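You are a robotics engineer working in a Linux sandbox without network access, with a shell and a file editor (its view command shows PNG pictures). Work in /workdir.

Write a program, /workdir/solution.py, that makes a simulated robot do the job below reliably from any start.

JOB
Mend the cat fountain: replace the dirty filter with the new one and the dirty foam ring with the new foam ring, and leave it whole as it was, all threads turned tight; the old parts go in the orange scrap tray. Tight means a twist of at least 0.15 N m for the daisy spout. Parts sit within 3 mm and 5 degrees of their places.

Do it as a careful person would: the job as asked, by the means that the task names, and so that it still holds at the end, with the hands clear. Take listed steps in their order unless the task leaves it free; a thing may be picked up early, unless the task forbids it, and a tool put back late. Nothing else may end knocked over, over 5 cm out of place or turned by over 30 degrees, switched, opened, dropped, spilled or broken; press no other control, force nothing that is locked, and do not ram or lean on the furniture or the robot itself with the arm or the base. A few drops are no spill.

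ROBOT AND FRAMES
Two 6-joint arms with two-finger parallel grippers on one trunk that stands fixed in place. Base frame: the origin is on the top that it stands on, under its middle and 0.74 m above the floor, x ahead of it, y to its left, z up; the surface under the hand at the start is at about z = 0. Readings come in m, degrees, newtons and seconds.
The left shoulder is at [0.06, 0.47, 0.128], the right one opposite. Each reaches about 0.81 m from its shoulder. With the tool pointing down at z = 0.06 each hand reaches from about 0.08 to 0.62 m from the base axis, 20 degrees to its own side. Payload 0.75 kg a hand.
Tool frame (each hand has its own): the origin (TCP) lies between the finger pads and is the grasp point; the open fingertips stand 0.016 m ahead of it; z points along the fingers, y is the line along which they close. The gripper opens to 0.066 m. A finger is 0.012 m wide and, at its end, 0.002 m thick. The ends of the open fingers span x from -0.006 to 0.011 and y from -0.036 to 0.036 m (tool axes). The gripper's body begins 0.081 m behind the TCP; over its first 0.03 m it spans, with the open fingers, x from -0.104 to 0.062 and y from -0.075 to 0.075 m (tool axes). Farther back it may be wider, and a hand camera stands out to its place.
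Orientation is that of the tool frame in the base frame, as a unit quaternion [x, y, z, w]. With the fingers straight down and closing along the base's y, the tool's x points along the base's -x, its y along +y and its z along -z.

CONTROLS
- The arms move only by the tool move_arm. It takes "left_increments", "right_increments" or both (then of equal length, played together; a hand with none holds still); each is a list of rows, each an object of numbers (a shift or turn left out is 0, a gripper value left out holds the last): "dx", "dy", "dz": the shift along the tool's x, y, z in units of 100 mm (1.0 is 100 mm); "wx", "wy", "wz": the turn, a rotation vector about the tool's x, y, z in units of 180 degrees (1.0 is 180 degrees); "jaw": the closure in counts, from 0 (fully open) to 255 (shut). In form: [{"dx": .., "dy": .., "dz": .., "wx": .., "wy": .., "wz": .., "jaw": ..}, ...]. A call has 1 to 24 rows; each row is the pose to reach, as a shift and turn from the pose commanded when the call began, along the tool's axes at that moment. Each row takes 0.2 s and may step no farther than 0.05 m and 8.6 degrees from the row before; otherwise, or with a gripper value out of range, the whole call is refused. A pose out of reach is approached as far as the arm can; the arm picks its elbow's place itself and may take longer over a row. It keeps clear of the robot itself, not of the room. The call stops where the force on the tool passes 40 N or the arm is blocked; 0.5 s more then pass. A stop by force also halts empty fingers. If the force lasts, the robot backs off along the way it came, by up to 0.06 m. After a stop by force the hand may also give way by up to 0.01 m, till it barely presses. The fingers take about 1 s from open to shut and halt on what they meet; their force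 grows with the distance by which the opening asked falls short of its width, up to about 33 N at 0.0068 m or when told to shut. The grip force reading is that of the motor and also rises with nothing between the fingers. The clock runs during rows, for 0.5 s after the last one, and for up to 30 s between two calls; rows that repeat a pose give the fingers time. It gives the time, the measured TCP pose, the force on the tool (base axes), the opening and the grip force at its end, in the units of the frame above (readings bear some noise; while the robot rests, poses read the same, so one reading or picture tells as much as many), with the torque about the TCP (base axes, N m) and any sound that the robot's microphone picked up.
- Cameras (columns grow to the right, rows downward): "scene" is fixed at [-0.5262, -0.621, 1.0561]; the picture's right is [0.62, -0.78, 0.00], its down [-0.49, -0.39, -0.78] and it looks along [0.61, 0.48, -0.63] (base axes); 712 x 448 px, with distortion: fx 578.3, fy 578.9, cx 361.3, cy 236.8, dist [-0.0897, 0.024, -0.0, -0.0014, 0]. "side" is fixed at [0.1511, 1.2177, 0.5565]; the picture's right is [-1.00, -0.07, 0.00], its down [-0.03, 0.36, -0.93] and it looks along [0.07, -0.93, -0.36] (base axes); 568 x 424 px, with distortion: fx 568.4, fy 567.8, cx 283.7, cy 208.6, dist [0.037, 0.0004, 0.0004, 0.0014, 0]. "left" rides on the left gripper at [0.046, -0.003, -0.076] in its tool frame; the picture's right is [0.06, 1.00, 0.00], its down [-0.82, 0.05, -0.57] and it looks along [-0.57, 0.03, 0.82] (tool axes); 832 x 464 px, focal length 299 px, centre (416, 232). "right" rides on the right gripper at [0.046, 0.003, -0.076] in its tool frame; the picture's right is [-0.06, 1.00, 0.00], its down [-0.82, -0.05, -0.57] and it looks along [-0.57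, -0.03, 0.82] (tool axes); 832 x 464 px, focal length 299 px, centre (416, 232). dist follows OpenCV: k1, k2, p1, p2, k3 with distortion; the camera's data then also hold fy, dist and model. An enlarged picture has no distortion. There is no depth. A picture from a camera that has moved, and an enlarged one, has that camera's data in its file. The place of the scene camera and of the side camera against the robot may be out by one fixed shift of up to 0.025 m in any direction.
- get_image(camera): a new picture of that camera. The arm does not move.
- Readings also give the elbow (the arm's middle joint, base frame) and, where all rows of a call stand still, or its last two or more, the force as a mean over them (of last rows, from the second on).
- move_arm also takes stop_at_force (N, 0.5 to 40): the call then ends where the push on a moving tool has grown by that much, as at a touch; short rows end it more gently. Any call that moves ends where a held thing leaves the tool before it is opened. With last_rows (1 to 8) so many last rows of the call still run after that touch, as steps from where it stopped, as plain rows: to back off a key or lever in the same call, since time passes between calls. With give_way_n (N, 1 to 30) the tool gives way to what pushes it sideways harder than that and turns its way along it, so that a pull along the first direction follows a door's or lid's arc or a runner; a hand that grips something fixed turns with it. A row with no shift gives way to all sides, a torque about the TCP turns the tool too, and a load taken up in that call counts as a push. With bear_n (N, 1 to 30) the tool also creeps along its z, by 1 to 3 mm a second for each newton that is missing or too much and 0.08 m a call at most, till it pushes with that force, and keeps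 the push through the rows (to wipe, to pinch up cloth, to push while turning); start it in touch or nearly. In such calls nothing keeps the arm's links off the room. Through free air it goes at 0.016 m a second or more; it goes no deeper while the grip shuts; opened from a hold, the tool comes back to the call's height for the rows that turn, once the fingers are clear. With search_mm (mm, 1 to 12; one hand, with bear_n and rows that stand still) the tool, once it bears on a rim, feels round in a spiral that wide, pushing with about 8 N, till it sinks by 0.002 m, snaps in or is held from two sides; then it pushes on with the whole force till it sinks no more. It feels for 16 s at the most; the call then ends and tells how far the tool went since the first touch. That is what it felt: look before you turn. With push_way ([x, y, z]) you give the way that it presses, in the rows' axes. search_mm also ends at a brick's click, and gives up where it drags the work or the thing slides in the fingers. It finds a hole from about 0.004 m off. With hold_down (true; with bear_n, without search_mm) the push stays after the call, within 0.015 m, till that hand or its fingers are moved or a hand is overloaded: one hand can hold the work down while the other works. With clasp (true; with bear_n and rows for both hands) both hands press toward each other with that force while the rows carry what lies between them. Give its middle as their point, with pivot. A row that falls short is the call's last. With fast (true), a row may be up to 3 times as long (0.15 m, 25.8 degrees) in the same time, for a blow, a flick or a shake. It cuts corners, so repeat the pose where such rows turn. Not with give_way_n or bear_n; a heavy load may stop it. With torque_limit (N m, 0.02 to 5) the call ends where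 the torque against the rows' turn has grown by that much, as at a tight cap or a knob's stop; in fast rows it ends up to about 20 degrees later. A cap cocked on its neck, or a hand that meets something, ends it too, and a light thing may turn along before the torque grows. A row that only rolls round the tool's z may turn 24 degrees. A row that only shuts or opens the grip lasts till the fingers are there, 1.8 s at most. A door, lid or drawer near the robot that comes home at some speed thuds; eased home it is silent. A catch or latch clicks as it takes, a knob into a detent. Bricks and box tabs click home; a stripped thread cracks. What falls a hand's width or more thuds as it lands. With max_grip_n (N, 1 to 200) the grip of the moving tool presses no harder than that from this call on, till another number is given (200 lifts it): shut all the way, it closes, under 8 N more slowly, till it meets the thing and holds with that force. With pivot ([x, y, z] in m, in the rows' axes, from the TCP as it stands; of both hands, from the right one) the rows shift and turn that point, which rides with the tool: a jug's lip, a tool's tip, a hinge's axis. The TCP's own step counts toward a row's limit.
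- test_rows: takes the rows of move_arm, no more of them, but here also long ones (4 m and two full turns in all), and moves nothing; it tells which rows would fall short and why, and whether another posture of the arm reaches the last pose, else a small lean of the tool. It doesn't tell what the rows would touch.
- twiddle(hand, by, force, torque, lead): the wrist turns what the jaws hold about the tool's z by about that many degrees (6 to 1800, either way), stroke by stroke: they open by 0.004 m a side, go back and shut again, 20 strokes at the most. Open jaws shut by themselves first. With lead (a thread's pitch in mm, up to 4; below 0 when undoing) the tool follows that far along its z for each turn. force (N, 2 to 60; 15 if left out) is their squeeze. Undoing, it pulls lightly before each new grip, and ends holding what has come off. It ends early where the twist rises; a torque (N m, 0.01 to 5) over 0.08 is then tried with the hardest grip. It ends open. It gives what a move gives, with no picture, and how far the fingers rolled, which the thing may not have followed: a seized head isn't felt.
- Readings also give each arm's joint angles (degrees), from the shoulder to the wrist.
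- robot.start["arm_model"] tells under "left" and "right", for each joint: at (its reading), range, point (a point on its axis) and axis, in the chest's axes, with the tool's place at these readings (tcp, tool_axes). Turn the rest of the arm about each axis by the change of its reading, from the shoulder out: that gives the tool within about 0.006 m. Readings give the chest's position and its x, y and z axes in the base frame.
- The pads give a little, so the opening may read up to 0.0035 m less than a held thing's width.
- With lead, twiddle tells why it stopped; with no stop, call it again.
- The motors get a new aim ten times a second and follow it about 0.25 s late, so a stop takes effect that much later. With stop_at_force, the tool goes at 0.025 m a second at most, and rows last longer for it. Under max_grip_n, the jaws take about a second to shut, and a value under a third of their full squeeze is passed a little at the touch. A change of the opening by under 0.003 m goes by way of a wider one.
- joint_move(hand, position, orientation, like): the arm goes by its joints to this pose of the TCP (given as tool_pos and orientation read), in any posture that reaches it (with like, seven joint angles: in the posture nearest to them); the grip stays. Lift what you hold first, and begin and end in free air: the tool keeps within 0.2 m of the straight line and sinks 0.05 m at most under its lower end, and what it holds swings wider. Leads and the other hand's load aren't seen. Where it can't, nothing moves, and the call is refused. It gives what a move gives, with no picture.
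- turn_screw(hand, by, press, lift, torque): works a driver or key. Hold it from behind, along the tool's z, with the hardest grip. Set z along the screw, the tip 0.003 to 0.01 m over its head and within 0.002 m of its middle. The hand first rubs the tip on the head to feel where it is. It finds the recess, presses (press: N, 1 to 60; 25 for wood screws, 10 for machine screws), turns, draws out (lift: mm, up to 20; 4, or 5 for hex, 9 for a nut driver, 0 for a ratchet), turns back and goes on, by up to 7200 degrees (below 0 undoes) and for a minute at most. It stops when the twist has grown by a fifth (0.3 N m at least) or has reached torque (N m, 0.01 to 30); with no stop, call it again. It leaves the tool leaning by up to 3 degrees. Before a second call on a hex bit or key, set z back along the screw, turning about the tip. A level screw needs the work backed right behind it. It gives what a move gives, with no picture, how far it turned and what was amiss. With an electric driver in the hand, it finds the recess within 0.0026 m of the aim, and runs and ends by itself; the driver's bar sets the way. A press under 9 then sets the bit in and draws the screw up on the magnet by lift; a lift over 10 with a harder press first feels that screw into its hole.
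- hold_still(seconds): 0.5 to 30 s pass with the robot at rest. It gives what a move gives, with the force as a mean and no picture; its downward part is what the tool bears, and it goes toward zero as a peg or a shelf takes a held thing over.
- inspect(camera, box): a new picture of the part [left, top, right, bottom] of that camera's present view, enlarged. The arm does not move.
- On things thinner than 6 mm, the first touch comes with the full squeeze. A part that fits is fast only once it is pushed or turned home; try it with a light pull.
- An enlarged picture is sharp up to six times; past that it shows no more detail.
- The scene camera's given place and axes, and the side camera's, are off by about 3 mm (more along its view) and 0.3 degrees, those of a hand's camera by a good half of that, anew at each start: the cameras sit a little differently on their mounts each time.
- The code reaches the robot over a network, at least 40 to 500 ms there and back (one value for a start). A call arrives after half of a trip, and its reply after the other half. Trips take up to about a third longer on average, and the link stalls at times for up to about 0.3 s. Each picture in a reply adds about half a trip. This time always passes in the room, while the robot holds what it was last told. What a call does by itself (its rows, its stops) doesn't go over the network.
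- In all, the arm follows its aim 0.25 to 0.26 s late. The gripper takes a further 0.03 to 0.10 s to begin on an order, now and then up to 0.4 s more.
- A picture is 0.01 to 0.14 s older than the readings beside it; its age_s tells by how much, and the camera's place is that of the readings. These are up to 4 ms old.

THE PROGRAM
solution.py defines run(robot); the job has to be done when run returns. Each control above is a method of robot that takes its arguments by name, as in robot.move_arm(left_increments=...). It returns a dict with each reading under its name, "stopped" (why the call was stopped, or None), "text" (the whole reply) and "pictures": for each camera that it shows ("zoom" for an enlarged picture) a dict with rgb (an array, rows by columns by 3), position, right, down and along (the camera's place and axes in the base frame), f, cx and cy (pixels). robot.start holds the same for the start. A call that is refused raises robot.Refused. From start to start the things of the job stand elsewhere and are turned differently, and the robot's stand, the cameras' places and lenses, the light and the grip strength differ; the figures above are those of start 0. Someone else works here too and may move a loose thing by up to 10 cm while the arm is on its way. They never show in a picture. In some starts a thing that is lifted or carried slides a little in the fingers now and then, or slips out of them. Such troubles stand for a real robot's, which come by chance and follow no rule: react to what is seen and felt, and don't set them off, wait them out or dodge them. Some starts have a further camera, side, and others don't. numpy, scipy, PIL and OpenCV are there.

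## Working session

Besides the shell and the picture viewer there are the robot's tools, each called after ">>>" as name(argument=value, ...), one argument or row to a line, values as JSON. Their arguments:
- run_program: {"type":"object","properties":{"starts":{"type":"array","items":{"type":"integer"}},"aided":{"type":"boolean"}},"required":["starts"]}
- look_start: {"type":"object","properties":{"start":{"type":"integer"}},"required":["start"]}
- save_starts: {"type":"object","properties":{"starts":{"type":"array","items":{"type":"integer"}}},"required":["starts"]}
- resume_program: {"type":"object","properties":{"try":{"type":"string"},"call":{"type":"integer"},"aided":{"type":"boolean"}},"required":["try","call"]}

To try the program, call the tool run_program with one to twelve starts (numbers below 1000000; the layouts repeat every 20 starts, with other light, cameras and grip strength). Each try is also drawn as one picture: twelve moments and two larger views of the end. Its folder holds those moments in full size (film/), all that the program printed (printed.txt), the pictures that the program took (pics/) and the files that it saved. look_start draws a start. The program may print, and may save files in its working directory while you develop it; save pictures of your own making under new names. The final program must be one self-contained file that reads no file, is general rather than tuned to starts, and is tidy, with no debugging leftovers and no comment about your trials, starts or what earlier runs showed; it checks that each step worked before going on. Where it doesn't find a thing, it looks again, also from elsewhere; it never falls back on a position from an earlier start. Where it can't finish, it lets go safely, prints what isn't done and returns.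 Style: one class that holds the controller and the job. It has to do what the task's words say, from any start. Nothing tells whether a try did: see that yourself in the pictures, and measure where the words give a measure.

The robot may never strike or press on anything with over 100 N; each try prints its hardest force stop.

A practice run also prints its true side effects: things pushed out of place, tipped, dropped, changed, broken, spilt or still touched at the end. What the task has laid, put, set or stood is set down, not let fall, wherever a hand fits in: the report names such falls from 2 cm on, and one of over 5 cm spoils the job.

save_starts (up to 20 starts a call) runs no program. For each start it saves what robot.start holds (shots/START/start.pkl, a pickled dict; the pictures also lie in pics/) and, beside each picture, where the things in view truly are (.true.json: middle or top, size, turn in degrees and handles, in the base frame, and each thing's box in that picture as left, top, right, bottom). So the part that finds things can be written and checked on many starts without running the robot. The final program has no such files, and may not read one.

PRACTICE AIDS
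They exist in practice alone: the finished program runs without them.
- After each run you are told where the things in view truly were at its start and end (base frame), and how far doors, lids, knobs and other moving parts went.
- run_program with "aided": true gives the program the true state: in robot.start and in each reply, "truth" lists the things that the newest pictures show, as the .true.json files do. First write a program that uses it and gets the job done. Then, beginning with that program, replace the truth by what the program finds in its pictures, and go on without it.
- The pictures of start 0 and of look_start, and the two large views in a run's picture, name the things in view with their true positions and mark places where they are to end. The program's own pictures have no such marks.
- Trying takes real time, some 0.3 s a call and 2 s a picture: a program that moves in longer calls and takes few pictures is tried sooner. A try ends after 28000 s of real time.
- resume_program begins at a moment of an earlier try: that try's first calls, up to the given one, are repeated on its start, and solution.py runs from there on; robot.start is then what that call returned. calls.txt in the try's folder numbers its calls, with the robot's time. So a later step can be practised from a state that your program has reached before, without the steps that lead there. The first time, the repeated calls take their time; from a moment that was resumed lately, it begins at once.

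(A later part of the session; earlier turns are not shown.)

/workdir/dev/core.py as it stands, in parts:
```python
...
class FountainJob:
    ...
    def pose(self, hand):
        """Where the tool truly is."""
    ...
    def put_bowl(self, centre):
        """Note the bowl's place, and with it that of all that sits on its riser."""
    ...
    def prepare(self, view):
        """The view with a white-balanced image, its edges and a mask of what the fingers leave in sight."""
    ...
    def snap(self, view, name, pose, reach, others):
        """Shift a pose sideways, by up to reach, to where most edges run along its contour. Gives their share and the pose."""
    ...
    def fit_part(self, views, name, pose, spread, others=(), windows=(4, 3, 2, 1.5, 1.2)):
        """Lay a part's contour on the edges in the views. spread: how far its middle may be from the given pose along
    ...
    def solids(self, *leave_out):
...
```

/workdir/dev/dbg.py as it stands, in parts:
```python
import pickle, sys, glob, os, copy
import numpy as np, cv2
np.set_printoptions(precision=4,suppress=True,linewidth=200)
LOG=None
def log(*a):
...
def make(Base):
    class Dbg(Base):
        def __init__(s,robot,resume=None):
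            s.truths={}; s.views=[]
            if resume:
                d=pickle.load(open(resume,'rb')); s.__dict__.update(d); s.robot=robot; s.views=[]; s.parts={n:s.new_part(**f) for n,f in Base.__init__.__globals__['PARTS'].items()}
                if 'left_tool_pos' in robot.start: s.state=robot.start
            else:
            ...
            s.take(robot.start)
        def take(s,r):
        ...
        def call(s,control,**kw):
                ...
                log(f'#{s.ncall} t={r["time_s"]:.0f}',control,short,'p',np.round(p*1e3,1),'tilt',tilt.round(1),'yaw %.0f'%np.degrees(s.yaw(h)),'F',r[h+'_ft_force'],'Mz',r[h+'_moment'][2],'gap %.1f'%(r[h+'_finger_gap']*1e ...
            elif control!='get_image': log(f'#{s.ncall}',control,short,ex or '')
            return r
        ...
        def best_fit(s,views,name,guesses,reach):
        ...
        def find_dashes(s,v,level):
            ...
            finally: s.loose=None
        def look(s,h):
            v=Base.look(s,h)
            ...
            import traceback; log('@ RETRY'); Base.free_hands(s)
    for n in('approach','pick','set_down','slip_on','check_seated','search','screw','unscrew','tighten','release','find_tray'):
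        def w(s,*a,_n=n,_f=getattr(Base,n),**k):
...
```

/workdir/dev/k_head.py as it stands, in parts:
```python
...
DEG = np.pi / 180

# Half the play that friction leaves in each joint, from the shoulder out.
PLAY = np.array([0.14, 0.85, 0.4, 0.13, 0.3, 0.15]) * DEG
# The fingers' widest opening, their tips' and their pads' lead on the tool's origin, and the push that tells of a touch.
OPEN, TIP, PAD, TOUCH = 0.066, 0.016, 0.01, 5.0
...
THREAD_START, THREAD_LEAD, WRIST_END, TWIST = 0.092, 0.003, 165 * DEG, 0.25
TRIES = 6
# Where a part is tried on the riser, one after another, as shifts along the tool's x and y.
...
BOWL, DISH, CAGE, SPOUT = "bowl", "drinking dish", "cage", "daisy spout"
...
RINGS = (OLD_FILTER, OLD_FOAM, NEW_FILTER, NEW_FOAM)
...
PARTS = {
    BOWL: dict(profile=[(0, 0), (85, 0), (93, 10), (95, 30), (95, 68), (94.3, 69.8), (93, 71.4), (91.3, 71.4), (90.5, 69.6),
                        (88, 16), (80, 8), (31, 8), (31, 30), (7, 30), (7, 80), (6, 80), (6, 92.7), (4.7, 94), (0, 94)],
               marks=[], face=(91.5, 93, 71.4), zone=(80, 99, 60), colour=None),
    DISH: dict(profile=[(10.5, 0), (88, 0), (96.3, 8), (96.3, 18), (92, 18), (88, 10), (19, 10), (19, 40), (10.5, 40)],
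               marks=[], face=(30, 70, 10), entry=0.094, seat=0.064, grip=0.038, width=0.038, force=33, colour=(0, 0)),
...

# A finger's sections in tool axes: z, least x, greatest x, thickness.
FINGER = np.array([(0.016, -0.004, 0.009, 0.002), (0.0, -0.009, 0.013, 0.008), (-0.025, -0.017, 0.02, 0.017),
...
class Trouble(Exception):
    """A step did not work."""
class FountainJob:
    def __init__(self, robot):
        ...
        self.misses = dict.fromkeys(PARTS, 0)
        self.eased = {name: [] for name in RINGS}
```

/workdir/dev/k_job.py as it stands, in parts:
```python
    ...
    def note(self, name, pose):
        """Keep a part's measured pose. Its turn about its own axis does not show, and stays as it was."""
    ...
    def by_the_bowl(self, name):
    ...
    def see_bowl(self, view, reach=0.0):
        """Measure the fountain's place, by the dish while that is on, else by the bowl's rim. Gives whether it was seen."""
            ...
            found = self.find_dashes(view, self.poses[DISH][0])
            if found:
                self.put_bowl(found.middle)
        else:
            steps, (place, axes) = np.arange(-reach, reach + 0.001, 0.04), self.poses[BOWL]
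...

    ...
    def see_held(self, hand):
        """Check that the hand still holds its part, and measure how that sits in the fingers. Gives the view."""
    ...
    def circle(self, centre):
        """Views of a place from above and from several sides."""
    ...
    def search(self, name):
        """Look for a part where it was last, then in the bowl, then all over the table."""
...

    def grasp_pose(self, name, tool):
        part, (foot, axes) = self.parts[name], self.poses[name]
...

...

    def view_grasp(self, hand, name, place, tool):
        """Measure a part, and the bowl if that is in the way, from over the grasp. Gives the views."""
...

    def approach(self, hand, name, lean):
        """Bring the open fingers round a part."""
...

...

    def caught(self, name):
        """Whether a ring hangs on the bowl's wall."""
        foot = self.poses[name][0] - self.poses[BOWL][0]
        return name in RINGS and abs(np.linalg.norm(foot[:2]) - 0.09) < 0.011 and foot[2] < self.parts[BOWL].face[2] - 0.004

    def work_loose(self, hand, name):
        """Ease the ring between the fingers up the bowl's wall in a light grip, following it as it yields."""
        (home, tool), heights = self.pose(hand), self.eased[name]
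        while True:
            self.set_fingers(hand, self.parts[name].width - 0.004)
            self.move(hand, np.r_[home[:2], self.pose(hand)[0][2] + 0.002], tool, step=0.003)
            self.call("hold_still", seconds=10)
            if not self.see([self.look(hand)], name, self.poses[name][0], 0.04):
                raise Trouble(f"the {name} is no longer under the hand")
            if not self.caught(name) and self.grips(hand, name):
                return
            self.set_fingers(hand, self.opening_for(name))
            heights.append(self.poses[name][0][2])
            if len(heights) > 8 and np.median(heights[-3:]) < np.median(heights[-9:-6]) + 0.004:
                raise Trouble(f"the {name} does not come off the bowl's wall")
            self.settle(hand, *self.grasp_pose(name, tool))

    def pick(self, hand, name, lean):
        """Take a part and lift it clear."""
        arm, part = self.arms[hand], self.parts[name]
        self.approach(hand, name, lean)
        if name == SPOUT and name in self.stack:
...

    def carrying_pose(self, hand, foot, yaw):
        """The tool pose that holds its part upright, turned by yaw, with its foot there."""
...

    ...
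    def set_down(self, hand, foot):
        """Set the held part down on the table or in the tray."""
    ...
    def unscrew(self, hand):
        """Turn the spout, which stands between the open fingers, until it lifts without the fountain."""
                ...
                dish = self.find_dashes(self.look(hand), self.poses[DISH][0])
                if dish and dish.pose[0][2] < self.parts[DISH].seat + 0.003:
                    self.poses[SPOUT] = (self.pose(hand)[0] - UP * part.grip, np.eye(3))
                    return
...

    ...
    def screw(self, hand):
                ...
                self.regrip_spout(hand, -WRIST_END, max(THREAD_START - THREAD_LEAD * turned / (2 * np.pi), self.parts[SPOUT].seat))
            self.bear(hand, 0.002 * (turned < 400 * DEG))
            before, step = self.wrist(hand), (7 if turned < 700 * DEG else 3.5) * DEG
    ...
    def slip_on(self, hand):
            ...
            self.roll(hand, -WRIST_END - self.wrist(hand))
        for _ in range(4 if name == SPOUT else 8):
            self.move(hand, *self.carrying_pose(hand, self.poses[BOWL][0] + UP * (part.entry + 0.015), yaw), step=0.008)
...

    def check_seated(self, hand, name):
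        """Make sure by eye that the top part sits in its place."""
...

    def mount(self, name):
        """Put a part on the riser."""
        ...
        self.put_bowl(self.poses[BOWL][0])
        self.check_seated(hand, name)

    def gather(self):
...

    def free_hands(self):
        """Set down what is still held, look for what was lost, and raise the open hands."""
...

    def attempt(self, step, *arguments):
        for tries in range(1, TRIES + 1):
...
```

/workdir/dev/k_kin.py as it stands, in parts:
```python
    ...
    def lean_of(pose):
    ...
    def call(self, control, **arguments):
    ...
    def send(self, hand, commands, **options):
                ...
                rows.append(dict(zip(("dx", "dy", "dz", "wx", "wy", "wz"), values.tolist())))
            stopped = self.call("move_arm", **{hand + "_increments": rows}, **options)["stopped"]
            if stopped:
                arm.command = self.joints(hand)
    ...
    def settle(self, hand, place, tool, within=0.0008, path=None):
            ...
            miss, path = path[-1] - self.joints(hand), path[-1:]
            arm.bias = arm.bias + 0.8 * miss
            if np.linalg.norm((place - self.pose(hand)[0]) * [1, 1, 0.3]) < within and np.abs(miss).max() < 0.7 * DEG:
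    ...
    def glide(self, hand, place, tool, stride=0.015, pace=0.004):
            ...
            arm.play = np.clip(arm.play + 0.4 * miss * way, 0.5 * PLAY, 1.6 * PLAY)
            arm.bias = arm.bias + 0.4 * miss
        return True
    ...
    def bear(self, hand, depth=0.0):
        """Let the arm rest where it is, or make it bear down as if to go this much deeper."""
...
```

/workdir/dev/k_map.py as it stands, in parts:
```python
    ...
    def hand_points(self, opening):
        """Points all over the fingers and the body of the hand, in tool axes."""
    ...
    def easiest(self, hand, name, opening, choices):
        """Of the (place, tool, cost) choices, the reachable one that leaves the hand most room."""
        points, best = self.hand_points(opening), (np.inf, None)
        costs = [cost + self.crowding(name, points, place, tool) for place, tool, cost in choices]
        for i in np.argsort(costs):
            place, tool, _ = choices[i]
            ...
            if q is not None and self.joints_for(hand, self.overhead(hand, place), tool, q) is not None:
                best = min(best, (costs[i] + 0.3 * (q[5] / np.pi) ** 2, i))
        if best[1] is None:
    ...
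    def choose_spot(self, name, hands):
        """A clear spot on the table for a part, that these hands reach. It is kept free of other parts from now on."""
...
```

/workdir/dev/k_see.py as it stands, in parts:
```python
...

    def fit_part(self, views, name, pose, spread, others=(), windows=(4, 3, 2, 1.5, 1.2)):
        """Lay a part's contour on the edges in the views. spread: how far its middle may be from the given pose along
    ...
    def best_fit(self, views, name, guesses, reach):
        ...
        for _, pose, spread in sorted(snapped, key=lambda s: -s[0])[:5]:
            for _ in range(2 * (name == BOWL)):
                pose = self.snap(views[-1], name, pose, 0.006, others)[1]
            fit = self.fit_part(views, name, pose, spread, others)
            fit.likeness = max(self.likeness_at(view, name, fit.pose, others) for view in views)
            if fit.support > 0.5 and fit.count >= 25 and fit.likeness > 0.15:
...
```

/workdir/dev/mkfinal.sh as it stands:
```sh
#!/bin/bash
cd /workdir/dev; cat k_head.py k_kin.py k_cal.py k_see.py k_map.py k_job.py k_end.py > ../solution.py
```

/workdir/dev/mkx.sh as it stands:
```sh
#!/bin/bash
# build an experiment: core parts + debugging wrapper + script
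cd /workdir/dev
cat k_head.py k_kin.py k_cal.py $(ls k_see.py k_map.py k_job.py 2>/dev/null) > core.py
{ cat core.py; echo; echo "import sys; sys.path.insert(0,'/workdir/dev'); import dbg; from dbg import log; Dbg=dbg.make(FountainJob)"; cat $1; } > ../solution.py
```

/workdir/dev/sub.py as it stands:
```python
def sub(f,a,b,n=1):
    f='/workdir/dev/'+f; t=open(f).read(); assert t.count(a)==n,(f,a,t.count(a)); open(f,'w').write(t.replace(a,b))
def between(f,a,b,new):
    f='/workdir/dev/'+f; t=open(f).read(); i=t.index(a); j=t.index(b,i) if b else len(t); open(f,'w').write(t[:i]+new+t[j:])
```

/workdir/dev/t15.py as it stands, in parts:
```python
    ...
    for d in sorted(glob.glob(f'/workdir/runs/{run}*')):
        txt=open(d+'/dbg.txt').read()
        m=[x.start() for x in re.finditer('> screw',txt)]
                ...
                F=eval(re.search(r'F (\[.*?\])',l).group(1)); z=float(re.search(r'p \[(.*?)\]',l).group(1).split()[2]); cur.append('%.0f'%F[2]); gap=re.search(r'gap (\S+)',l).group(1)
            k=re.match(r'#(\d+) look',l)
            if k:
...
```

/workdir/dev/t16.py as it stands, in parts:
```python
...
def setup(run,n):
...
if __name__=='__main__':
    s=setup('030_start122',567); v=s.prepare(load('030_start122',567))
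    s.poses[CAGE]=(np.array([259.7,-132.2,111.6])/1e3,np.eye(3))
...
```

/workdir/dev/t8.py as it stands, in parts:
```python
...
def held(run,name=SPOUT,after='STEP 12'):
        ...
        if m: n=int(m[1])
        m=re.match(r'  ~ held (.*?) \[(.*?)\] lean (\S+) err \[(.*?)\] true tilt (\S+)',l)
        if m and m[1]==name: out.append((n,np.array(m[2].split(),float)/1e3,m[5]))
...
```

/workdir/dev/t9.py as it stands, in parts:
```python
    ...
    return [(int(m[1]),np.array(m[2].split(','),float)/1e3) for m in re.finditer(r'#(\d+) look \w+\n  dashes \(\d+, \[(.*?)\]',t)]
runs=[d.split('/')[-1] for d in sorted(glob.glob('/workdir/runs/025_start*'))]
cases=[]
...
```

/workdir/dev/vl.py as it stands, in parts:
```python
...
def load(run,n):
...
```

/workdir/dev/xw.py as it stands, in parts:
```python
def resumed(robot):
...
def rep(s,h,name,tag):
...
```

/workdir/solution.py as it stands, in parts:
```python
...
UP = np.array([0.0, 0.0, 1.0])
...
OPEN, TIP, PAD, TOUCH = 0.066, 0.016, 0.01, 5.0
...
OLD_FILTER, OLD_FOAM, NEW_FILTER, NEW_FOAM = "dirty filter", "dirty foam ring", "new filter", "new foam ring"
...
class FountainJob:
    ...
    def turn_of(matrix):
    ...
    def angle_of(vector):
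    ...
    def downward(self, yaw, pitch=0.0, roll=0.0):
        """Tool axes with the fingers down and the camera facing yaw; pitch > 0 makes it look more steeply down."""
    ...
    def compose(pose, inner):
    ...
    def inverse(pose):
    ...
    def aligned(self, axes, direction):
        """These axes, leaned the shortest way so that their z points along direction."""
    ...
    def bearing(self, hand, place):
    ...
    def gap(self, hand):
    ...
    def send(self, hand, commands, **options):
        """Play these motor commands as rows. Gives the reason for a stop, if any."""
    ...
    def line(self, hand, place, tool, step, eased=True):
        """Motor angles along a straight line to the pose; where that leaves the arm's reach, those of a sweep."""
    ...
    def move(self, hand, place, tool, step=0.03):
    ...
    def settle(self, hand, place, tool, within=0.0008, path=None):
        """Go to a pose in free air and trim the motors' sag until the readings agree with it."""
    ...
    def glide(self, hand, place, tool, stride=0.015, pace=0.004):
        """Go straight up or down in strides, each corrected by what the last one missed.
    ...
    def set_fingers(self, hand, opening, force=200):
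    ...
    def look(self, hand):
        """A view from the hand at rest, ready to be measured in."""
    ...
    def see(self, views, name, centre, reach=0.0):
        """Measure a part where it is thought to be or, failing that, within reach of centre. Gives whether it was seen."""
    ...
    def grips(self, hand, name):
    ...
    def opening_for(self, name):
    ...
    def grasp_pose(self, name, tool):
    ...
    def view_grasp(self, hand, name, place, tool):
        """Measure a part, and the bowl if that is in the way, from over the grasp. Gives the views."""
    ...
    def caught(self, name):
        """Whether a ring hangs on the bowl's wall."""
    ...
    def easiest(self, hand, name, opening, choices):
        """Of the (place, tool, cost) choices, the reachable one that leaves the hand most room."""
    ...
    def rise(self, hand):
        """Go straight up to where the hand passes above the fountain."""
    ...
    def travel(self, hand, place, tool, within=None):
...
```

View /workdir/my/f.png

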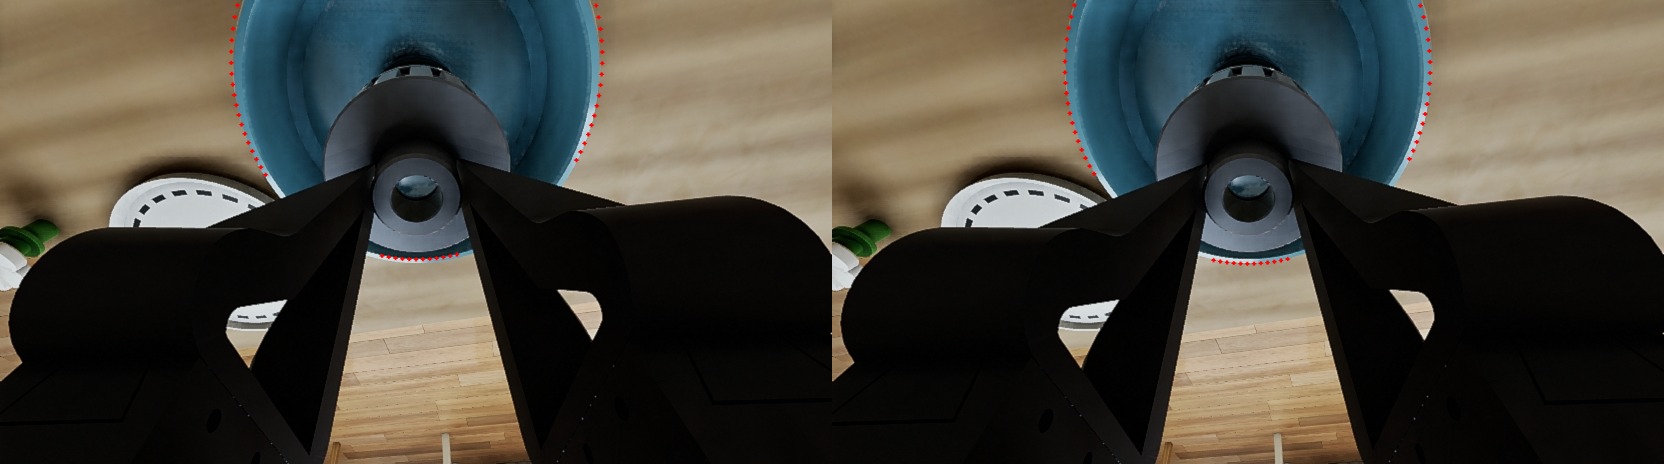

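```bash
cd /workdir/dev; cat > t17.py <<'EOF'
from t16 import *
import re
rows=[]
for d in sorted(glob.glob('/workdir/runs/030_start*'))+sorted(glob.glob('/workdir/runs/025_start*')):
    run=os.path.basename(d); held=None
    for l in open(d+'/dbg.txt'):
        m=re.match(r'#(\d+) look',l)
        if m: n=int(m[1]); held=None
        m=re.match(r'  ~ held (.*?) \[(.*?)\]',l)
        if m: held=(m[1],np.array(m[2].split(),float)/1e3)
        m=re.match(r"  fit bowl 1 (\d+) \('sup (\S+) n (\d+) like \S+', \[(.*?)\]",l)
        if m: rows.append((run,n,float(m[2]),int(m[3]),np.array(m[4].split(','),float)/1e3,held))
sup=np.array([r[2] for r in rows]); print(len(rows),np.histogram(sup,np.arange(.5,1.01,.05))[0])
S={}
for run,n,su,c,p,held in rows:
    if su>0.84 or (run=='030_start122' and 570<n<790): continue
    s=setup(run,n); v=s.prepare(load(run,n)); s.put_bowl(p)
    if held: s.poses[held[0]]=(held[1],np.eye(3))
    out=[]
    for d in [(0,0),(1,0),(-1,0),(0,1),(0,-1)]:
        f=s.fit_part([v],BOWL,(p+np.r_[v.tool[:2,:2]@d*0.004,0],np.eye(3)),[.004,.004,.0005,.2*DEG],s.solids(BOWL)); out.append((f.support,*((f.pose[0]-p)[:2]*1e3)))
    b=max(out); print(run[4:],n,su,c,held and held[0],'best %.2f shift %.1f %.1f'%b,' '.join('%.2f'%o[0] for o in out))
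EOF
python3 t17.py | head -70
```

```text
242 [  0   7   4   0   4   2  10   5  64 146]
start122 341 0.82 52 None best 0.84 shift 0.1 -0.4 0.83 0.64 0.84 0.82 0.57
start122 542 0.58 43 cage best 0.59 shift 0.3 -0.1 0.58 0.41 0.59 0.58 0.36
start122 567 0.56 46 cage best 0.61 shift 1.1 -0.4 0.60 0.35 0.61 0.58 0.59
start122 793 0.62 43 cage best 0.94 shift 3.2 2.0 0.62 0.62 0.94 0.39 0.42
start128 432 0.75 81 None best 0.76 shift 0.0 0.0 0.76 0.76 0.48 0.50 0.75
start128 460 0.74 80 None best 0.76 shift -0.0 -0.1 0.73 0.76 0.48 0.48 0.76
start128 467 0.77 77 None best 0.77 shift -0.0 -0.0 0.77 0.77 0.37 0.77 0.77
start128 502 0.82 79 None best 0.87 shift 0.5 -0.2 0.83 0.86 0.44 0.83 0.87
start128 509 0.83 77 None best 0.84 shift -0.0 0.0 0.84 0.84 0.45 0.45 0.83
start128 559 0.75 73 None best 0.72 shift -0.1 0.0 0.72 0.71 0.39 0.38 0.71
start128 566 0.77 71 None best 0.72 shift -0.1 0.0 0.72 0.72 0.38 0.47 0.72
start128 644 0.84 68 None best 0.86 shift -0.0 0.1 0.86 0.85 0.37 0.38 0.86
start148 409 0.84 79 None best 0.86 shift 0.1 0.0 0.85 0.86 0.31 0.47 0.85
start148 416 0.83 76 None best 0.84 shift 0.0 -0.1 0.83 0.84 0.39 0.47 0.84
start148 463 0.73 79 None best 0.75 shift 0.1 -0.1 0.75 0.75 0.41 0.74 0.75
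start148 470 0.82 74 None best 0.75 shift 0.0 0.0 0.75 0.75 0.34 0.75 0.75
start148 501 0.61 55 None best 0.83 shift 1.7 -4.3 0.52 0.54 0.83 0.45 0.56
start148 508 0.63 66 None best 0.82 shift 1.6 -3.9 0.57 0.42 0.82 0.47 0.44
start148 587 0.82 75 None best 0.83 shift 0.1 -0.0 0.83 0.81 0.80 0.52 0.82
start157 498 0.81 81 None best 0.82 shift 0.1 -0.0 0.82 0.55 0.74 0.82 0.81
```

```bash
cd /workdir/dev; sed -e '/^S={}/,$d' t17.py > t18.py; cat >> t18.py <<'EOF'
for i,(run,n,su,c,p,held) in enumerate(rows):
    if (su>0.84 and i%6) or (run=='030_start122' and 570<n<790): continue
    s=setup(run,n); v=s.prepare(load(run,n)); s.put_bowl(p)
    if held: s.poses[held[0]]=(held[1],np.eye(3))
    o=s.solids(BOWL); pose=(p+[.003,.002,0],np.eye(3))
    for r in (.025,.006,.006): pose=s.snap(v,BOWL,pose,r,o)[1]
    out=[]
    for w in ((4,3,2,1.5,1.2),(1.5,1.2,1.2)):
        f=s.fit_part([v],BOWL,pose,[.004,.004,.0005,.2*DEG],o,w); out.append('%.2f %s'%(f.support,((f.pose[0]-p)[:2]*1e3).round(1)))
    if su<0.84 or abs(float(out[0][:4])-float(out[1][:4]))>0.03: print(run[4:],n,su,((pose[0]-p)[:2]*1e3).round(1),out)
EOF
python3 t18.py | head -70
```

```text
242 [  0   7   4   0   4   2  10   5  64 146]
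start122 341 0.82 [-0.2  1.2] ['0.83 [ 0.  -0.2]', '0.83 [ 0.  -0.2]']
start122 542 0.58 [ 3.4 -0.8] ['0.59 [ 0.2 -0.1]', '0.98 [ 3.6 -0.7]']
start122 567 0.56 [ 3.  -0.8] ['0.61 [ 0.6 -0.3]', '0.98 [ 3.5 -0.7]']
start122 793 0.62 [3. 2.] ['0.62 [ 0.5 -0. ]', '0.95 [3.2 1.9]']
start128 432 0.75 [ 0.  -0.2] ['0.77 [-0.  0.]', '0.76 [-0.   0.1]']
start128 460 0.74 [ 0.2 -0.1] ['0.74 [-0.  0.]', '0.76 [-0.  -0.1]']
start128 467 0.77 [ 0.1 -0.2] ['0.77 [-0.1  0. ]', '0.77 [-0.1 -0. ]']
start128 502 0.82 [0.2 0.3] ['0.83 [-0.1  0.1]', '0.83 [-0.1  0.1]']
start128 509 0.83 [ 0.2 -0.1] ['0.84 [-0.  0.]', '0.84 [-0.  0.]']
start128 559 0.75 [ 0.4 -0.2] ['0.71 [-0.1  0. ]', '0.70 [-0.1  0. ]']
start128 566 0.77 [-0.1  0.1] ['0.72 [-0.1  0.1]', '0.72 [-0.1  0. ]']
start148 416 0.83 [ 0.2 -0.2] ['0.83 [ 0.  -0.1]', '0.83 [ 0.  -0.1]']
start148 463 0.73 [ 0.2 -0.3] ['0.75 [ 0.1 -0.1]', '0.74 [ 0.  -0.1]']
start148 470 0.82 [-0.4  0. ] ['0.75 [0. 0.]', '0.75 [0. 0.]']
start148 501 0.61 [-0.3  0.2] ['0.54 [0. 0.]', '0.54 [0.1 0. ]']
start148 508 0.63 [-0.2 -0.4] ['0.54 [-0.2 -0.5]', '0.54 [-0.1 -0.3]']
start148 587 0.82 [-0.4  0.2] ['0.83 [ 0.1 -0. ]', '0.82 [-0.2  0.5]']
start157 498 0.81 [ 0.4 -0.2] ['0.81 [ 0.  -0.1]', '0.80 [ 0. -0.]']
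```

```bash
cd /workdir/dev; python3 - <<'EOF'
import pickle,glob,numpy as np
B=[]
for f in glob.glob('/workdir/runs/030_start*/dyn.pkl'):
    if '128' in f: continue
    h=open(f,'rb')
    while True:
        try: B.append(pickle.load(h)[5])
        except EOFError: break
B=np.degrees(B); print(np.percentile(B,[0,0.5,50,99.5,100],axis=0).round(2))
EOF
cat > e1.py <<'EOF'
from sub import *
sub('k_see.py','''            for _ in range(2 * (name == BOWL)):
                pose = self.snap(views[-1], name, pose, 0.006, others)[1]
            fit = self.fit_part(views, name, pose, spread, others)
''','''            for _ in range(2 * (name == BOWL)):
                pose = self.snap(views[-1], name, pose, 0.006, others)[1]
            fit = self.fit_part(views, name, pose, spread, others, WINDOWS[3:] if name == BOWL else WINDOWS)
''')
sub('k_see.py','others=(), windows=(4, 3, 2, 1.5, 1.2)):','others, windows):')
sub('k_head.py','''# A finger's sections''','''# How far from a part's contour an edge is sought, in pixels, in each round of a fit.
WINDOWS = (4, 3, 2, 1.5, 1.2, 1.2)

# A finger's sections''')
sub('k_kin.py','''            stopped = self.call("move_arm", **{hand + "_increments": rows}, **options)["stopped"]
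''','''            reply = self.call("move_arm", **{hand + "_increments": rows}, **options)
            stopped = reply["stopped"] or ("the end of its reach" if "out of reach" in reply["text"] else None)
''')
sub('k_kin.py','arm.bias = arm.bias + 0.8 * miss','arm.bias = np.clip(arm.bias + 0.8 * miss, -SAG, SAG)')
sub('k_kin.py','arm.bias = arm.bias + 0.4 * miss','arm.bias = np.clip(arm.bias + 0.4 * miss, -SAG, SAG)')
sub('k_head.py','''# Half the play that friction leaves in each joint, from the shoulder out.
PLAY = np.array([0.14, 0.85, 0.4, 0.13, 0.3, 0.15]) * DEG
''','''# Half the play that friction leaves in each joint, from the shoulder out, and the most that a joint sags.
PLAY, SAG = np.array([0.14, 0.85, 0.4, 0.13, 0.3, 0.15]) * DEG, 3 * DEG
''')
sub('k_job.py','self.bear(hand, 0.002 * (turned < 400 * DEG))','self.bear(hand, 0.002 if turned < 400 * DEG else 0.001)')
sub('k_job.py','''                if dish and dish.pose[0][2] < self.parts[DISH].seat + 0.003:
''','''                if dish and dish.pose[0][2] - self.parts[DISH].radius * self.lean_of(dish.pose) < self.parts[DISH].seat + 0.003:
''')
sub('k_job.py','''            if found:
                self.put_bowl(found.middle)
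''','''            if found and self.lean_of(found.pose) > 2 * DEG:
                self.note(DISH, found.pose)
            elif found:
                self.put_bowl(found.middle)
''')
EOF
python3 e1.py; grep -h "dashes (" ../runs/030_start1[2345][0-6,8,9]/dbg.txt | awk -F"'" '{print $2}' | sort -n | awk '{a[NR]=$1} END{print NR,a[int(NR*.5)],a[int(NR*.9)],a[int(NR*.97)],a[NR]}'; grep -h "dashes (" ../runs/030_start*/dbg.txt | awk -F"'" '$2>1.2' | awk '{print}' | grep -v "7[0-9]\.[0-9]\]" | head -30
```

```text
[[-0.52 -2.22 -1.04 -0.83 -1.37 -1.38]
 [-0.38 -1.85 -0.62 -0.72 -0.62 -0.81]
 [-0.06 -0.67 -0.08  0.46 -0.   -0.22]
 [ 0.26  0.06  0.84  1.19  0.4   0.61]
 [ 0.4   0.2   2.45  1.64  0.58  0.85]]
197 0.2 0.6 1.0 1.5
  dashes (7, [140.5, 188.4, 66.1], '1.5')
  dashes (6, [288.3, 155.3, 69.3], '3.3')
  dashes (7, [288.3, 150.3, 66.4], '1.5')
  dashes (11, [288.4, 150.3, 66.7], '1.5')
  dashes (8, [287.4, 148.3, 114.6], '1.7')
```

```bash
cd /workdir/dev; cat > x16.py <<'EOF'
def run(robot):
    s,_=resumed(robot); h='left'
    name=[n for n in (NEW_FOAM,NEW_FILTER) if s.caught(n)][0]
    bowl=s.poses[BOWL][0]; toward=s.angle_of(s.poses[name][0]-bowl)
    s.set_fingers(h,OPEN)
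    place,tool=s.easiest(h,BOWL,0.03,[(bowl+UP*0.1,s.downward(toward+side*DEG),0) for side in (-90,-70,70,90)])
    s.travel(h,place,tool); v=s.look(h); s.see([v],BOWL,None,0.04); s.see([v],name,s.poses[name][0],0.04); rep(s,h,name,'before')
    place=s.poses[BOWL][0]+UP*0.1
    s.set_fingers(h,0.03); s.settle(h,place+UP*0.02,tool); s.glide(h,place,tool,stride=0.008); s.set_fingers(h,0,8)
    H=[]
    for i in range(40):
        s.call('hold_still',seconds=8 if s.poses[name][0][2]<0.055 else 3)
        s.see([s.look(h)],name,s.poses[name][0],0.04); rep(s,h,name,'steady %d est %.1f'%(i,s.poses[name][0][2]*1e3)); H.append(s.poses[name][0][2])
        if H[-1]>0.061 or (len(H)>5 and H[-1]<H[-6]+0.001): break
    s.set_fingers(h,0.03); s.rise(h); s.set_fingers(h,OPEN); rep(s,h,name,'off')
    toward=s.angle_of(s.poses[name][0]-s.poses[BOWL][0]); tilt=s.aligned(np.eye(3),s.poses[name][1][:,2])
    ch=[(*s.grasp_pose(name,tilt@s.downward(toward+(base+d)*DEG)),0) for base in (90,-90) for d in (-15,15)]
    place,tool=s.easiest(h,name,s.opening_for(name),ch)
    views=s.view_grasp(h,name,place,tool); s.set_fingers(h,s.opening_for(name))
    s.settle(h,s.grasp_pose(name,tool)[0]+UP*0.03,tool); s.see(views+[s.look(h)],name,s.poses[name][0])
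    for i in range(14):
        place=s.grasp_pose(name,tool)[0]-UP*0.006
        s.settle(h,place,tool)
        s.set_fingers(h,0,33); rep(s,h,name,'closed %d'%i)
        st=s.send(h,[q+s.arms[h].bias for q in s.line(h,s.pose(h)[0]+UP*0.011,tool,0.001,False)])
        rep(s,h,name,'pulled %d %s'%(i,st and st[:60]))
        s.see([s.look(h)],name,s.poses[name][0],0.04)
        if s.poses[name][0][2]>0.0705 and s.grips(h,name): break
        s.set_fingers(h,s.opening_for(name)); s.see([s.look(h)],name,s.poses[name][0],0.04)
    s.move(h,s.pose(h)[0]+UP*0.03,tool); rep(s,h,name,'end')
EOF
cat xw.py x16.py > x15.py; ./mkx.sh x15.py; echo /workdir/runs/030_start148/ck400.pkl /workdir/runs/030_start157/ck490.pkl > resume.txt; python3 -c "import ast;ast.parse(open('/workdir/solution.py').read())"
```

```text
(no output)
```

>>> resume_program(
  try="030_start148",
  call=400,
  aided=true,
)

```text
start 148: the program ran to its end; ended at 1044 s after 212 calls; force stops 0; side effects: none; picture: runs/031_start148/film.png
truly, at the start (base frame, m): cat fountain middle [0.186, 0.092, 0.047], turned -65.0 degrees; new foam ring middle [0.096, 0.083, 0.017], turned -101.0 degrees; new filter middle [0.092, 0.184, 0.007], turned -88.0 degrees; drinking dish middle [0.186, 0.092, 0.084], turned -65.0 degrees; daisy spout middle [0.186, 0.092, 0.111], turned -65.0 degrees; orange scrap tray top [0.31, -0.116, 0.004], turned -178.0 degrees; orange scrap tray middle [0.31, -0.116, 0.013], turned -178.0 degrees; leaflet middle [0.573, -0.157, 0.133], turned -93.0 degrees; small scrubbing brush middle [0.579, 0.403, 0.042], turned -75.0 degrees
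truly, at the end (base frame, m): cat fountain middle [0.166, 0.094, 0.047], turned -111.0 degrees; new foam ring middle [-0.002, 0.077, 0.025], turned 70.0 degrees; new filter middle [0.084, 0.198, 0.007], turned -87.0 degrees; filter cage middle [0.202, 0.272, 0.022], turned -63.0 degrees; drinking dish middle [0.391, 0.225, 0.02], turned -63.0 degrees; daisy spout middle [0.354, 0.044, 0.03], turned 20.0 degrees; dirty filter middle [0.279, -0.116, 0.011], turned -141.0 degrees; dirty foam ring middle [0.343, -0.113, 0.013], turned -139.0 degrees; orange scrap tray top [0.311, -0.118, 0.004], turned -178.0 degrees; orange scrap tray middle [0.311, -0.118, 0.013], turned -178.0 degrees; watering can middle [0.59, -0.56, 0.106], turned -90.0 degrees
```

```bash
cd /workdir/dev; grep -h "^@" $(ls -d ../runs/* | tail -1)/dbg.txt | cut -c4-190 | sed -e 's/bowl //' -e 's/ring //'
```

```text
esumed /workdir/runs/030_start148/ck400.pkl
before t694 [0.187, 0.094, 0.047] 0 -64.0 [0.095, 0.083, 0.042] 6 -98.0 r 93 z 42 az -109 inhand [  3. -89.  91.] z132.9 Fz -0.4 gap 65.8 0.0
steady 0 est 20.8 t718 [0.187, 0.094, 0.047] 0 -64.0 [0.095, 0.083, 0.048] 6 -98.0 r 93 z 48 az -109 inhand [  6. -91.  50.] z97.8 Fz 4.0 gap 11.1 10.6
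steady 1 est 20.8 t730 [0.187, 0.094, 0.047] 0 -64.0 [0.094, 0.083, 0.054] 6 -98.0 r 94 z 54 az -109 inhand [  6. -92.  44.] z97.8 Fz 4.2 gap 11.1 10.7
steady 2 est 20.8 t741 [0.187, 0.094, 0.047] 0 -64.0 [0.094, 0.083, 0.059] 6 -98.0 r 94 z 59 az -109 inhand [  6. -92.  39.] z97.7 Fz 4.1 gap 11.1 11.1
steady 3 est 20.8 t753 [0.187, 0.094, 0.047] 0 -64.0 [0.094, 0.083, 0.062] 5 -97.0 r 94 z 62 az -109 inhand [  6. -92.  36.] z97.7 Fz 3.5 gap 11.1 10.6
steady 4 est 20.8 t764 [0.187, 0.094, 0.047] 0 -64.0 [0.094, 0.083, 0.064] 5 -97.0 r 94 z 64 az -109 inhand [  6. -92.  34.] z97.7 Fz 3.6 gap 11.1 11.1
steady 5 est 20.8 t776 [0.187, 0.094, 0.047] 0 -64.0 [0.093, 0.083, 0.066] 5 -97.0 r 95 z 66 az -109 inhand [  6. -93.  32.] z97.7 Fz 3.6 gap 11.1 10.2
off t782 [0.187, 0.094, 0.047] 0 -64.0 [0.093, 0.083, 0.066] 5 -97.0 r 95 z 66 az -109 inhand [  7. -93.  72.] z138.0 Fz -4.7 gap 65.8 0.1
closed 0 t811 [0.188, 0.083, 0.047] 0 -74.0 [0.093, 0.089, 0.066] 6 -108.0 r 95 z 66 az 250 inhand [11.  2.  5.] z69.8 Fz 0.1 gap 50.8 29.0
pulled 0 None t814 [0.184, 0.088, 0.047] 0 -89.0 [0.094, 0.118, 0.067] 5 -123.0 r 95 z 67 az 251 inhand [37.  2.  9.] z73.4 Fz -12.7 gap 9.5 33.4
closed 1 t833 [0.18, 0.079, 0.047] 0 -95.0 [0.094, 0.119, 0.068] 6 -129.0 r 95 z 68 az 250 inhand [3. 2. 4.] z70.9 Fz -0.7 gap 51.6 32.4
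pulled 1 None t837 [0.172, 0.067, 0.047] 0 -106.0 [0.094, 0.122, 0.07] 5 -139.0 r 95 z 70 az 251 inhand [4. 2. 4.] z73.6 Fz -12.2 gap 50.5 28.5
closed 2 t848 [0.171, 0.066, 0.047] 0 -105.0 [0.092, 0.12, 0.07] 6 -139.0 r 96 z 70 az 251 inhand [4. 2. 6.] z75.0 Fz 0.2 gap 50.8 32.5
pulled 2 None t851 [0.17, 0.07, 0.047] 0 -105.0 [0.091, 0.123, 0.072] 6 -139.0 r 95 z 72 az 251 inhand [4. 1. 7.] z77.8 Fz -11.9 gap 50.8 32.5
closed 3 t864 [0.168, 0.071, 0.047] 0 -104.0 [0.089, 0.124, 0.071] 7 -139.0 r 95 z 71 az 250 inhand [5. 2. 6.] z75.8 Fz 0.0 gap 50.4 32.4
pulled 3 None t867 [0.167, 0.073, 0.048] 1 -104.0 [0.088, 0.127, 0.074] 6 -139.0 r 96 z 73 az 250 inhand [5. 2. 5.] z77.9 Fz -13.1 gap 50.1 33.0
closed 4 t878 [0.166, 0.074, 0.047] 0 -104.0 [0.087, 0.127, 0.072] 7 -139.0 r 95 z 72 az 250 inhand [4. 2. 6.] z77.1 Fz 0.4 gap 50.4 32.8
pulled 4 None t882 [0.166, 0.076, 0.048] 1 -105.0 [0.087, 0.129, 0.076] 6 -140.0 r 95 z 75 az 251 inhand [4. 2. 5.] z80.4 Fz -11.9 gap 50.5 33.3
closed 5 t900 [0.165, 0.077, 0.047] 0 -105.0 [0.086, 0.131, 0.073] 7 -140.0 r 96 z 73 az 251 inhand [6. 2. 5.] z77.6 Fz 1.6 gap 50.3 33.2
pulled 5 None t903 [0.165, 0.079, 0.048] 1 -105.0 [0.087, 0.133, 0.077] 6 -140.0 r 95 z 76 az 250 inhand [5. 2. 5.] z80.7 Fz -12.9 gap 50.4 32.7
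closed 6 t916 [0.164, 0.079, 0.047] 0 -105.0 [0.085, 0.134, 0.074] 7 -140.0 r 96 z 74 az 250 inhand [4. 2. 6.] z79.4 Fz -0.1 gap 50.4 32.8
pulled 6 None t919 [0.164, 0.083, 0.048] 1 -106.0 [0.086, 0.137, 0.076] 6 -141.0 r 95 z 75 az 251 inhand [4. 1. 7.] z82.0 Fz -12.1 gap 50.5 33.2
closed 7 t930 [0.163, 0.085, 0.047] 0 -105.0 [0.084, 0.139, 0.074] 7 -140.0 r 96 z 74 az 251 inhand [4. 2. 5.] z78.7 Fz -0.1 gap 50.1 33.4
pulled 7 None t933 [0.164, 0.091, 0.049] 1 -105.0 [0.085, 0.144, 0.078] 6 -139.0 r 95 z 76 az 251 inhand [4. 2. 5.] z82.1 Fz -10.7 gap 50.5 32.5
closed 8 t946 [0.163, 0.092, 0.047] 0 -103.0 [0.083, 0.144, 0.075] 7 -138.0 r 95 z 75 az 250 inhand [4. 2. 5.] z78.8 Fz 0.2 gap 50.2 32.1
pulled 8 None t949 [0.164, 0.096, 0.049] 2 -103.0 [0.084, 0.148, 0.079] 6 -138.0 r 95 z 77 az 250 inhand [5. 2. 4.] z82.3 Fz -10.5 gap 50.5 33.1
closed 9 t963 [0.164, 0.099, 0.047] 0 -103.0 [0.083, 0.151, 0.075] 7 -138.0 r 96 z 75 az 250 inhand [4. 2. 5.] z79.6 Fz 0.4 gap 50.4 32.5
pulled 9 None t966 [0.165, 0.105, 0.049] 1 -103.0 [0.085, 0.155, 0.078] 6 -138.0 r 94 z 76 az 251 inhand [4. 2. 5.] z82.0 Fz -13.2 gap 50.7 33.8
closed 10 t977 [0.163, 0.096, 0.047] 0 -112.0 [-0.002, 0.077, 0.025] 90 70.0 r 166 z 25 az -61 inhand [-80. -85.  40.] z85.7 Fz 2.3 gap 0.3 22.4
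pulled 10 None t980 [0.163, 0.096, 0.047] 0 -112.0 [-0.002, 0.077, 0.025] 90 70.0 r 166 z 25 az -61 inhand [-83. -87.  42.] z90.7 Fz -6.9 gap 0.3 22.7
closed 11 t999 [0.165, 0.095, 0.047] 0 -112.0 [-0.002, 0.077, 0.025] 90 70.0 r 168 z 25 az -62 inhand [-79. -87.  38.] z85.6 Fz 2.0 gap 0.0 25.9
pulled 11 None t1002 [0.165, 0.095, 0.047] 0 -112.0 [-0.002, 0.077, 0.025] 90 70.0 r 168 z 25 az -62 inhand [-83. -88.  42.] z91.3 Fz -8.3 gap 0.0 25.7
closed 12 t1013 [0.165, 0.095, 0.047] 0 -111.0 [-0.002, 0.077, 0.025] 90 70.0 r 168 z 25 az -63 inhand [-80. -87.  39.] z85.5 Fz 0.5 gap 0.0 26.0
pulled 12 None t1017 [0.165, 0.095, 0.047] 0 -111.0 [-0.002, 0.077, 0.025] 90 70.0 r 168 z 25 az -63 inhand [-84. -89.  43.] z92.3 Fz -7.9 gap 0.0 25.9
closed 13 t1032 [0.166, 0.094, 0.047] 0 -111.0 [-0.002, 0.077, 0.025] 90 70.0 r 169 z 25 az -63 inhand [-81. -89.  37.] z85.6 Fz 2.6 gap 0.1 25.3
pulled 13 None t1036 [0.166, 0.094, 0.047] 0 -111.0 [-0.002, 0.077, 0.025] 90 70.0 r 169 z 25 az -63 inhand [-85. -91.  40.] z90.4 Fz -7.6 gap 0.1 26.3
end t1044 [0.166, 0.094, 0.047] 0 -111.0 [-0.002, 0.077, 0.025] 90 70.0 r 169 z 25 az -63 inhand [-85. -98.  73.] z122.6 Fz -7.8 gap 63.7 0.0
```

```bash
cd /workdir/dev; cat > e2.py <<'EOF'
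from sub import *
between('k_job.py','    def grasp_pose(','    def view_grasp(','''    def caught(self, name):
        """Whether a ring is pinched on the bowl's wall."""
        foot = self.poses[name][0] - self.poses[BOWL][0]
        return name in RINGS and abs(np.linalg.norm(foot[:2]) - 0.09) < 0.011 and foot[2] < self.parts[BOWL].face[2] - 0.004

    def grasp_pose(self, name, tool):
        part, (foot, axes) = self.parts[name], self.poses[name]
        pads = foot + axes[:, 2] * (part.grip - PAD + 0.004 * abs(tool[:, 0] @ axes[:, 2]) - 0.005 * self.caught(name))
        return pads - tool @ [0.002 * (name in RINGS), 0, PAD], tool

    def plan_grasp(self, hand, name, lean):
        """The best grasp of a part, with the hand leaning against its axis by lean at least; unlike those that failed."""
        pitches = np.array([0, -10, 10, -20, 20, -30, 30] if name in RINGS else [0]) * DEG
        tilt = self.aligned(np.eye(3), self.poses[name][1][:, 2] if self.lean_of(self.poses[name]) > 3 * DEG else UP)
        outward = self.bearing(hand, self.poses[name][0])
        if name not in self.stack and self.by_the_bowl(name):
            outward = self.angle_of(self.poses[name][0] - self.poses[BOWL][0])
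        choices = []
        for yaw in outward + np.arange(0, 360, 90 if self.caught(name) else 15) * DEG:
            for pitch in pitches[np.abs(pitches) >= min(-lean, pitches.max()) - DEG]:
                place, tool = self.grasp_pose(name, tilt @ self.downward(yaw, pitch))
                tried = sum(np.linalg.norm(self.turn_of(tool.T @ failed)) < 12 * DEG for failed in self.failed_grasps[name])
                choices.append((place, tool, 3 * pitch ** 2 + 0.1 * (pitch > 0) + 2 * self.lean_of((place, tool)) ** 2 + 3 * tried))
        return self.easiest(hand, name, self.opening_for(name), choices)

''')
between('k_job.py','    def approach(','    def carrying_pose(','''    def steady_bowl(self, hand, name):
        """Hold the bowl by its riser for a while, in which a ring that is pinched on its wall works its way up."""
        heights = self.heights[name]
        heights.append(self.poses[name][0][2])
        if len(heights) > 3 and heights[-1] < heights[-4] + 0.004:
            raise Trouble(f"the {name} is stuck fast on the bowl's wall")
        place, tool = self.poses[BOWL][0] + UP * 0.1, self.downward(self.yaw(hand))
        self.set_fingers(hand, 0.03)
        self.travel(hand, place, tool, within=0.001)
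        self.glide(hand, place, tool, stride=0.008)
        self.set_fingers(hand, 0, 8)
        self.call("hold_still", seconds=float(np.clip(1500 * (0.062 - heights[-1]), 10, 25)))
        self.set_fingers(hand, 0.03)
        self.rise(hand)
        self.set_fingers(hand, OPEN)

    def approach(self, hand, name, lean):
        """Bring the open fingers round a part."""
        self.set_fingers(hand, OPEN)
        for _ in range(12):
            (place, tool), (foot, axes), bowl = self.plan_grasp(hand, name, lean), self.poses[name], self.poses[BOWL][0]
            views = self.view_grasp(hand, name, place, tool)
            if self.caught(name) and self.poses[name][0][2] < 0.057:
                self.steady_bowl(hand, name)
            elif (np.linalg.norm([self.poses[name][0] - foot, self.poses[BOWL][0] - bowl], axis=1).max() < 0.006
                  and self.poses[name][1][:, 2] @ axes[:, 2] > np.cos(5 * DEG)):
                break
        else:
            raise Trouble(f"the {name} does not stay in one place")
        hover = UP * (self.parts[name].height + 0.03 - self.parts[name].grip)
        if self.by_the_bowl(name) and name not in self.stack:
            hover[2] = max(hover[2] + 0.005, 0.1 - place[2])
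        self.set_fingers(hand, self.opening_for(name))
        self.settle(hand, self.grasp_pose(name, tool)[0] + hover, tool)
        if name not in self.stack:
            before = self.poses[name][0]
            if not self.see(views + [self.look(hand)], name, before) or np.linalg.norm(self.poses[name][0] - before) > 0.008:
                raise Trouble(f"the {name} is no longer under the hand")
        place = self.grasp_pose(name, tool)[0]
        if not self.glide(hand, place, tool, stride=0.008) and self.pose(hand)[0][2] > place[2] + 0.005:
            self.failed_grasps[name].append(tool)
            raise Trouble(f"the fingers cannot get round the {name}")

    def close_on(self, hand, name):
        self.set_fingers(hand, 0, self.parts[name].force)
        if not self.grips(hand, name):
            self.set_fingers(hand, self.opening_for(name))
            raise Trouble(f"the fingers missed the {name}")

    def ease_off(self, hand, name):
        """Draw the gripped ring off the top of the bowl's wall, no faster than it yields."""
        place, tool = self.pose(hand)
        self.set_fingers(hand, 0, 33)
        for rise in np.arange(0.004, 0.088 - self.poses[name][0][2], 0.002):
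            self.glide(hand, place + UP * rise, tool, stride=0.002)
            self.call("hold_still", seconds=4)
        if not self.see_bowl(self.look(hand), 0.04):
            self.glide(hand, place, tool, stride=0.003)
            raise Trouble(f"the {name} does not come off the bowl's wall")

    def pick(self, hand, name, lean):
        """Take a part and lift it clear."""
        arm, part = self.arms[hand], self.parts[name]
        self.approach(hand, name, lean)
        if name == SPOUT and name in self.stack:
            self.unscrew(hand)
        else:
            self.close_on(hand, name)
        place, tool = self.pose(hand)
        foot, axes = self.compose(self.inverse((place, tool)), self.poses[name])
        clear = place + UP * max(part.entry - self.poses[name][0][2], 0.005)
        if self.caught(name):
            self.ease_off(hand, name)
        arm.holds, arm.in_hand = name, (foot * [1, 0, 1], self.aligned(axes, axes[:, 2] * [1, 0, 1]))
        self.stack = [other for other in self.stack if other != name]
        if self.by_the_bowl(name):
            self.glide(hand, clear, tool, stride=0.012)
        self.rise(hand)
        self.see_held(hand)

''')
sub('k_head.py','''        self.eased = {name: [] for name in RINGS}
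''','''        self.failed_grasps = {name: [] for name in PARTS}
        self.heights = {name: [] for name in RINGS}
''')
sub('k_map.py','''        points, best = self.hand_points(opening), (np.inf, None)
''','''        points, best = self.hand_points(opening), (np.inf, None)
        wrist = -WRIST_END * self.arms[hand].clockwise * (name == SPOUT and name not in self.stack)
''')
sub('k_map.py','0.3 * (q[5] / np.pi) ** 2','0.3 * ((q[5] - wrist) / np.pi) ** 2')
sub('k_job.py','for _ in range(4 if name == SPOUT else 8):','for _ in range(2 if name == SPOUT else 6):')
sub('k_head.py','TRIES = 6','TRIES = 8')
between('k_job.py','    def check_seated(','    def mount(','''    def seated(self, view, name, slack=0.004):
        """Whether the view shows the top part of the stack in its place."""
        if not self.see([view], BOWL, None, 0.08):
            return False
        seat, axes = self.poses[BOWL][0] + UP * self.parts[name].seat, self.aligned(self.poses[name][1], UP)
        if name == DISH:
            found = self.find_dashes(view, seat)
        else:
            spread = [0.001, 0.001, 0.003, (1 if name == SPOUT else 3) * DEG]
            found = self.best_fit([view], name, [((seat + UP * rise, axes), spread) for rise in (0, 0.006, 0.012)], 0.003)
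        return (found is not None and np.linalg.norm(found.pose[0] - seat) < slack
                and self.lean_of(found.pose) < (1.2 if name == DISH else 5) * DEG)

''')
sub('k_job.py','''        self.check_seated(hand, name)
''','''        if not (self.seated(self.look(hand), name) or any(self.seated(view, name) for view in self.circle(self.poses[BOWL][0]))):
            raise Trouble(f"the {name} does not sit in its place")
''')
between('k_job.py','    def free_hands(','    def attempt(','''    def recover(self, hand, name):
        """Find a part that has left this hand: back on the riser, or else wherever it lies."""
        under_hand = self.poses[name] = (self.pose(hand)[0] * [1, 1, 0], self.aligned(self.poses[name][1], UP))
        self.set_fingers(hand, OPEN)
        if self.by_the_bowl(name):
            self.stack.append(name)
            self.put_bowl(self.poses[BOWL][0])
            if self.seated(self.look(hand), name, 0.014):
                return
            self.stack.pop()
            self.poses[name] = under_hand
        self.search(name)

    def free_hands(self):
        """Set down what is still held, look for what was lost, and raise the open hands."""
        for hand, arm in self.arms.items():
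            name = arm.holds
            if name and self.grips(hand, name):
                self.set_down(hand, self.choose_spot(name, [hand]))
            elif not arm.parked:
                arm.holds = None
                self.set_fingers(hand, min(OPEN, self.gap(hand) + 0.012))
                self.rise(hand)
                if name:
                    self.recover(hand, name)

''')
sub('dbg.py',"'check_seated',","'recover','steady_bowl',")
between('dbg.py','        def work_loose(','        def look(','''        def ease_off(s,h,n):
            s.loose=(h,n); log('@ LOOSE',n,f'#{s.ncall}')
            try: Base.ease_off(s,h,n)
            finally: s.loose=None
        def seated(s,v,n,*a):
            r=Base.seated(s,v,n,*a); log('  SEATED' if r else '@ NOT SEATED',n); return r
''')
sub('dbg.py',"""            elif control!='get_image'""","""            elif control=='hold_still' and getattr(s,'loose',None) and s.truths and kw['seconds']>1:
                r2=s.robot.get_image(camera=s.loose[0]); s.ncall+=1; s.take(r2); b=s.truths['cat fountain']; t=s.truths[s.loose[1]]; p,R=s.pose(s.loose[0])
                log('  % bowl',b['centre'],b.get('tilt'),b.get('yaw'),'ring',t['centre'],t.get('tilt'),'in',(R.T@(t['centre']-p)*1e3).round(),'z %.1f gap %.1f'%(p[2]*1e3,s.gap(s.loose[0])*1e3),r[s.loose[0]+'_ft_force'][2])
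            elif control!='get_image'""")
sub('dbg.py',"""d=pickle.load(open(resume,'rb')); s.__dict__.update(d);""","""d=pickle.load(open(resume,'rb')); Base.__init__(s,SimpleNamespace(start=pickle.load(open('/workdir/shots/0/start.pkl','rb')))); s.__dict__.update(d);""")
sub('dbg.py',"import numpy as np, cv2\n","import numpy as np, cv2\nfrom types import SimpleNamespace\n")
EOF
python3 e2.py; ./mkx.sh x13.py; echo /workdir/runs/030_start148/ck400.pkl 8 > resume.txt; python3 -c "
import ast;ast.parse(open('/workdir/solution.py').read())
import pickle; print(pickle.load(open('/workdir/runs/030_start148/ck400.pkl','rb'))['next_step'])"
```

```text
8
```

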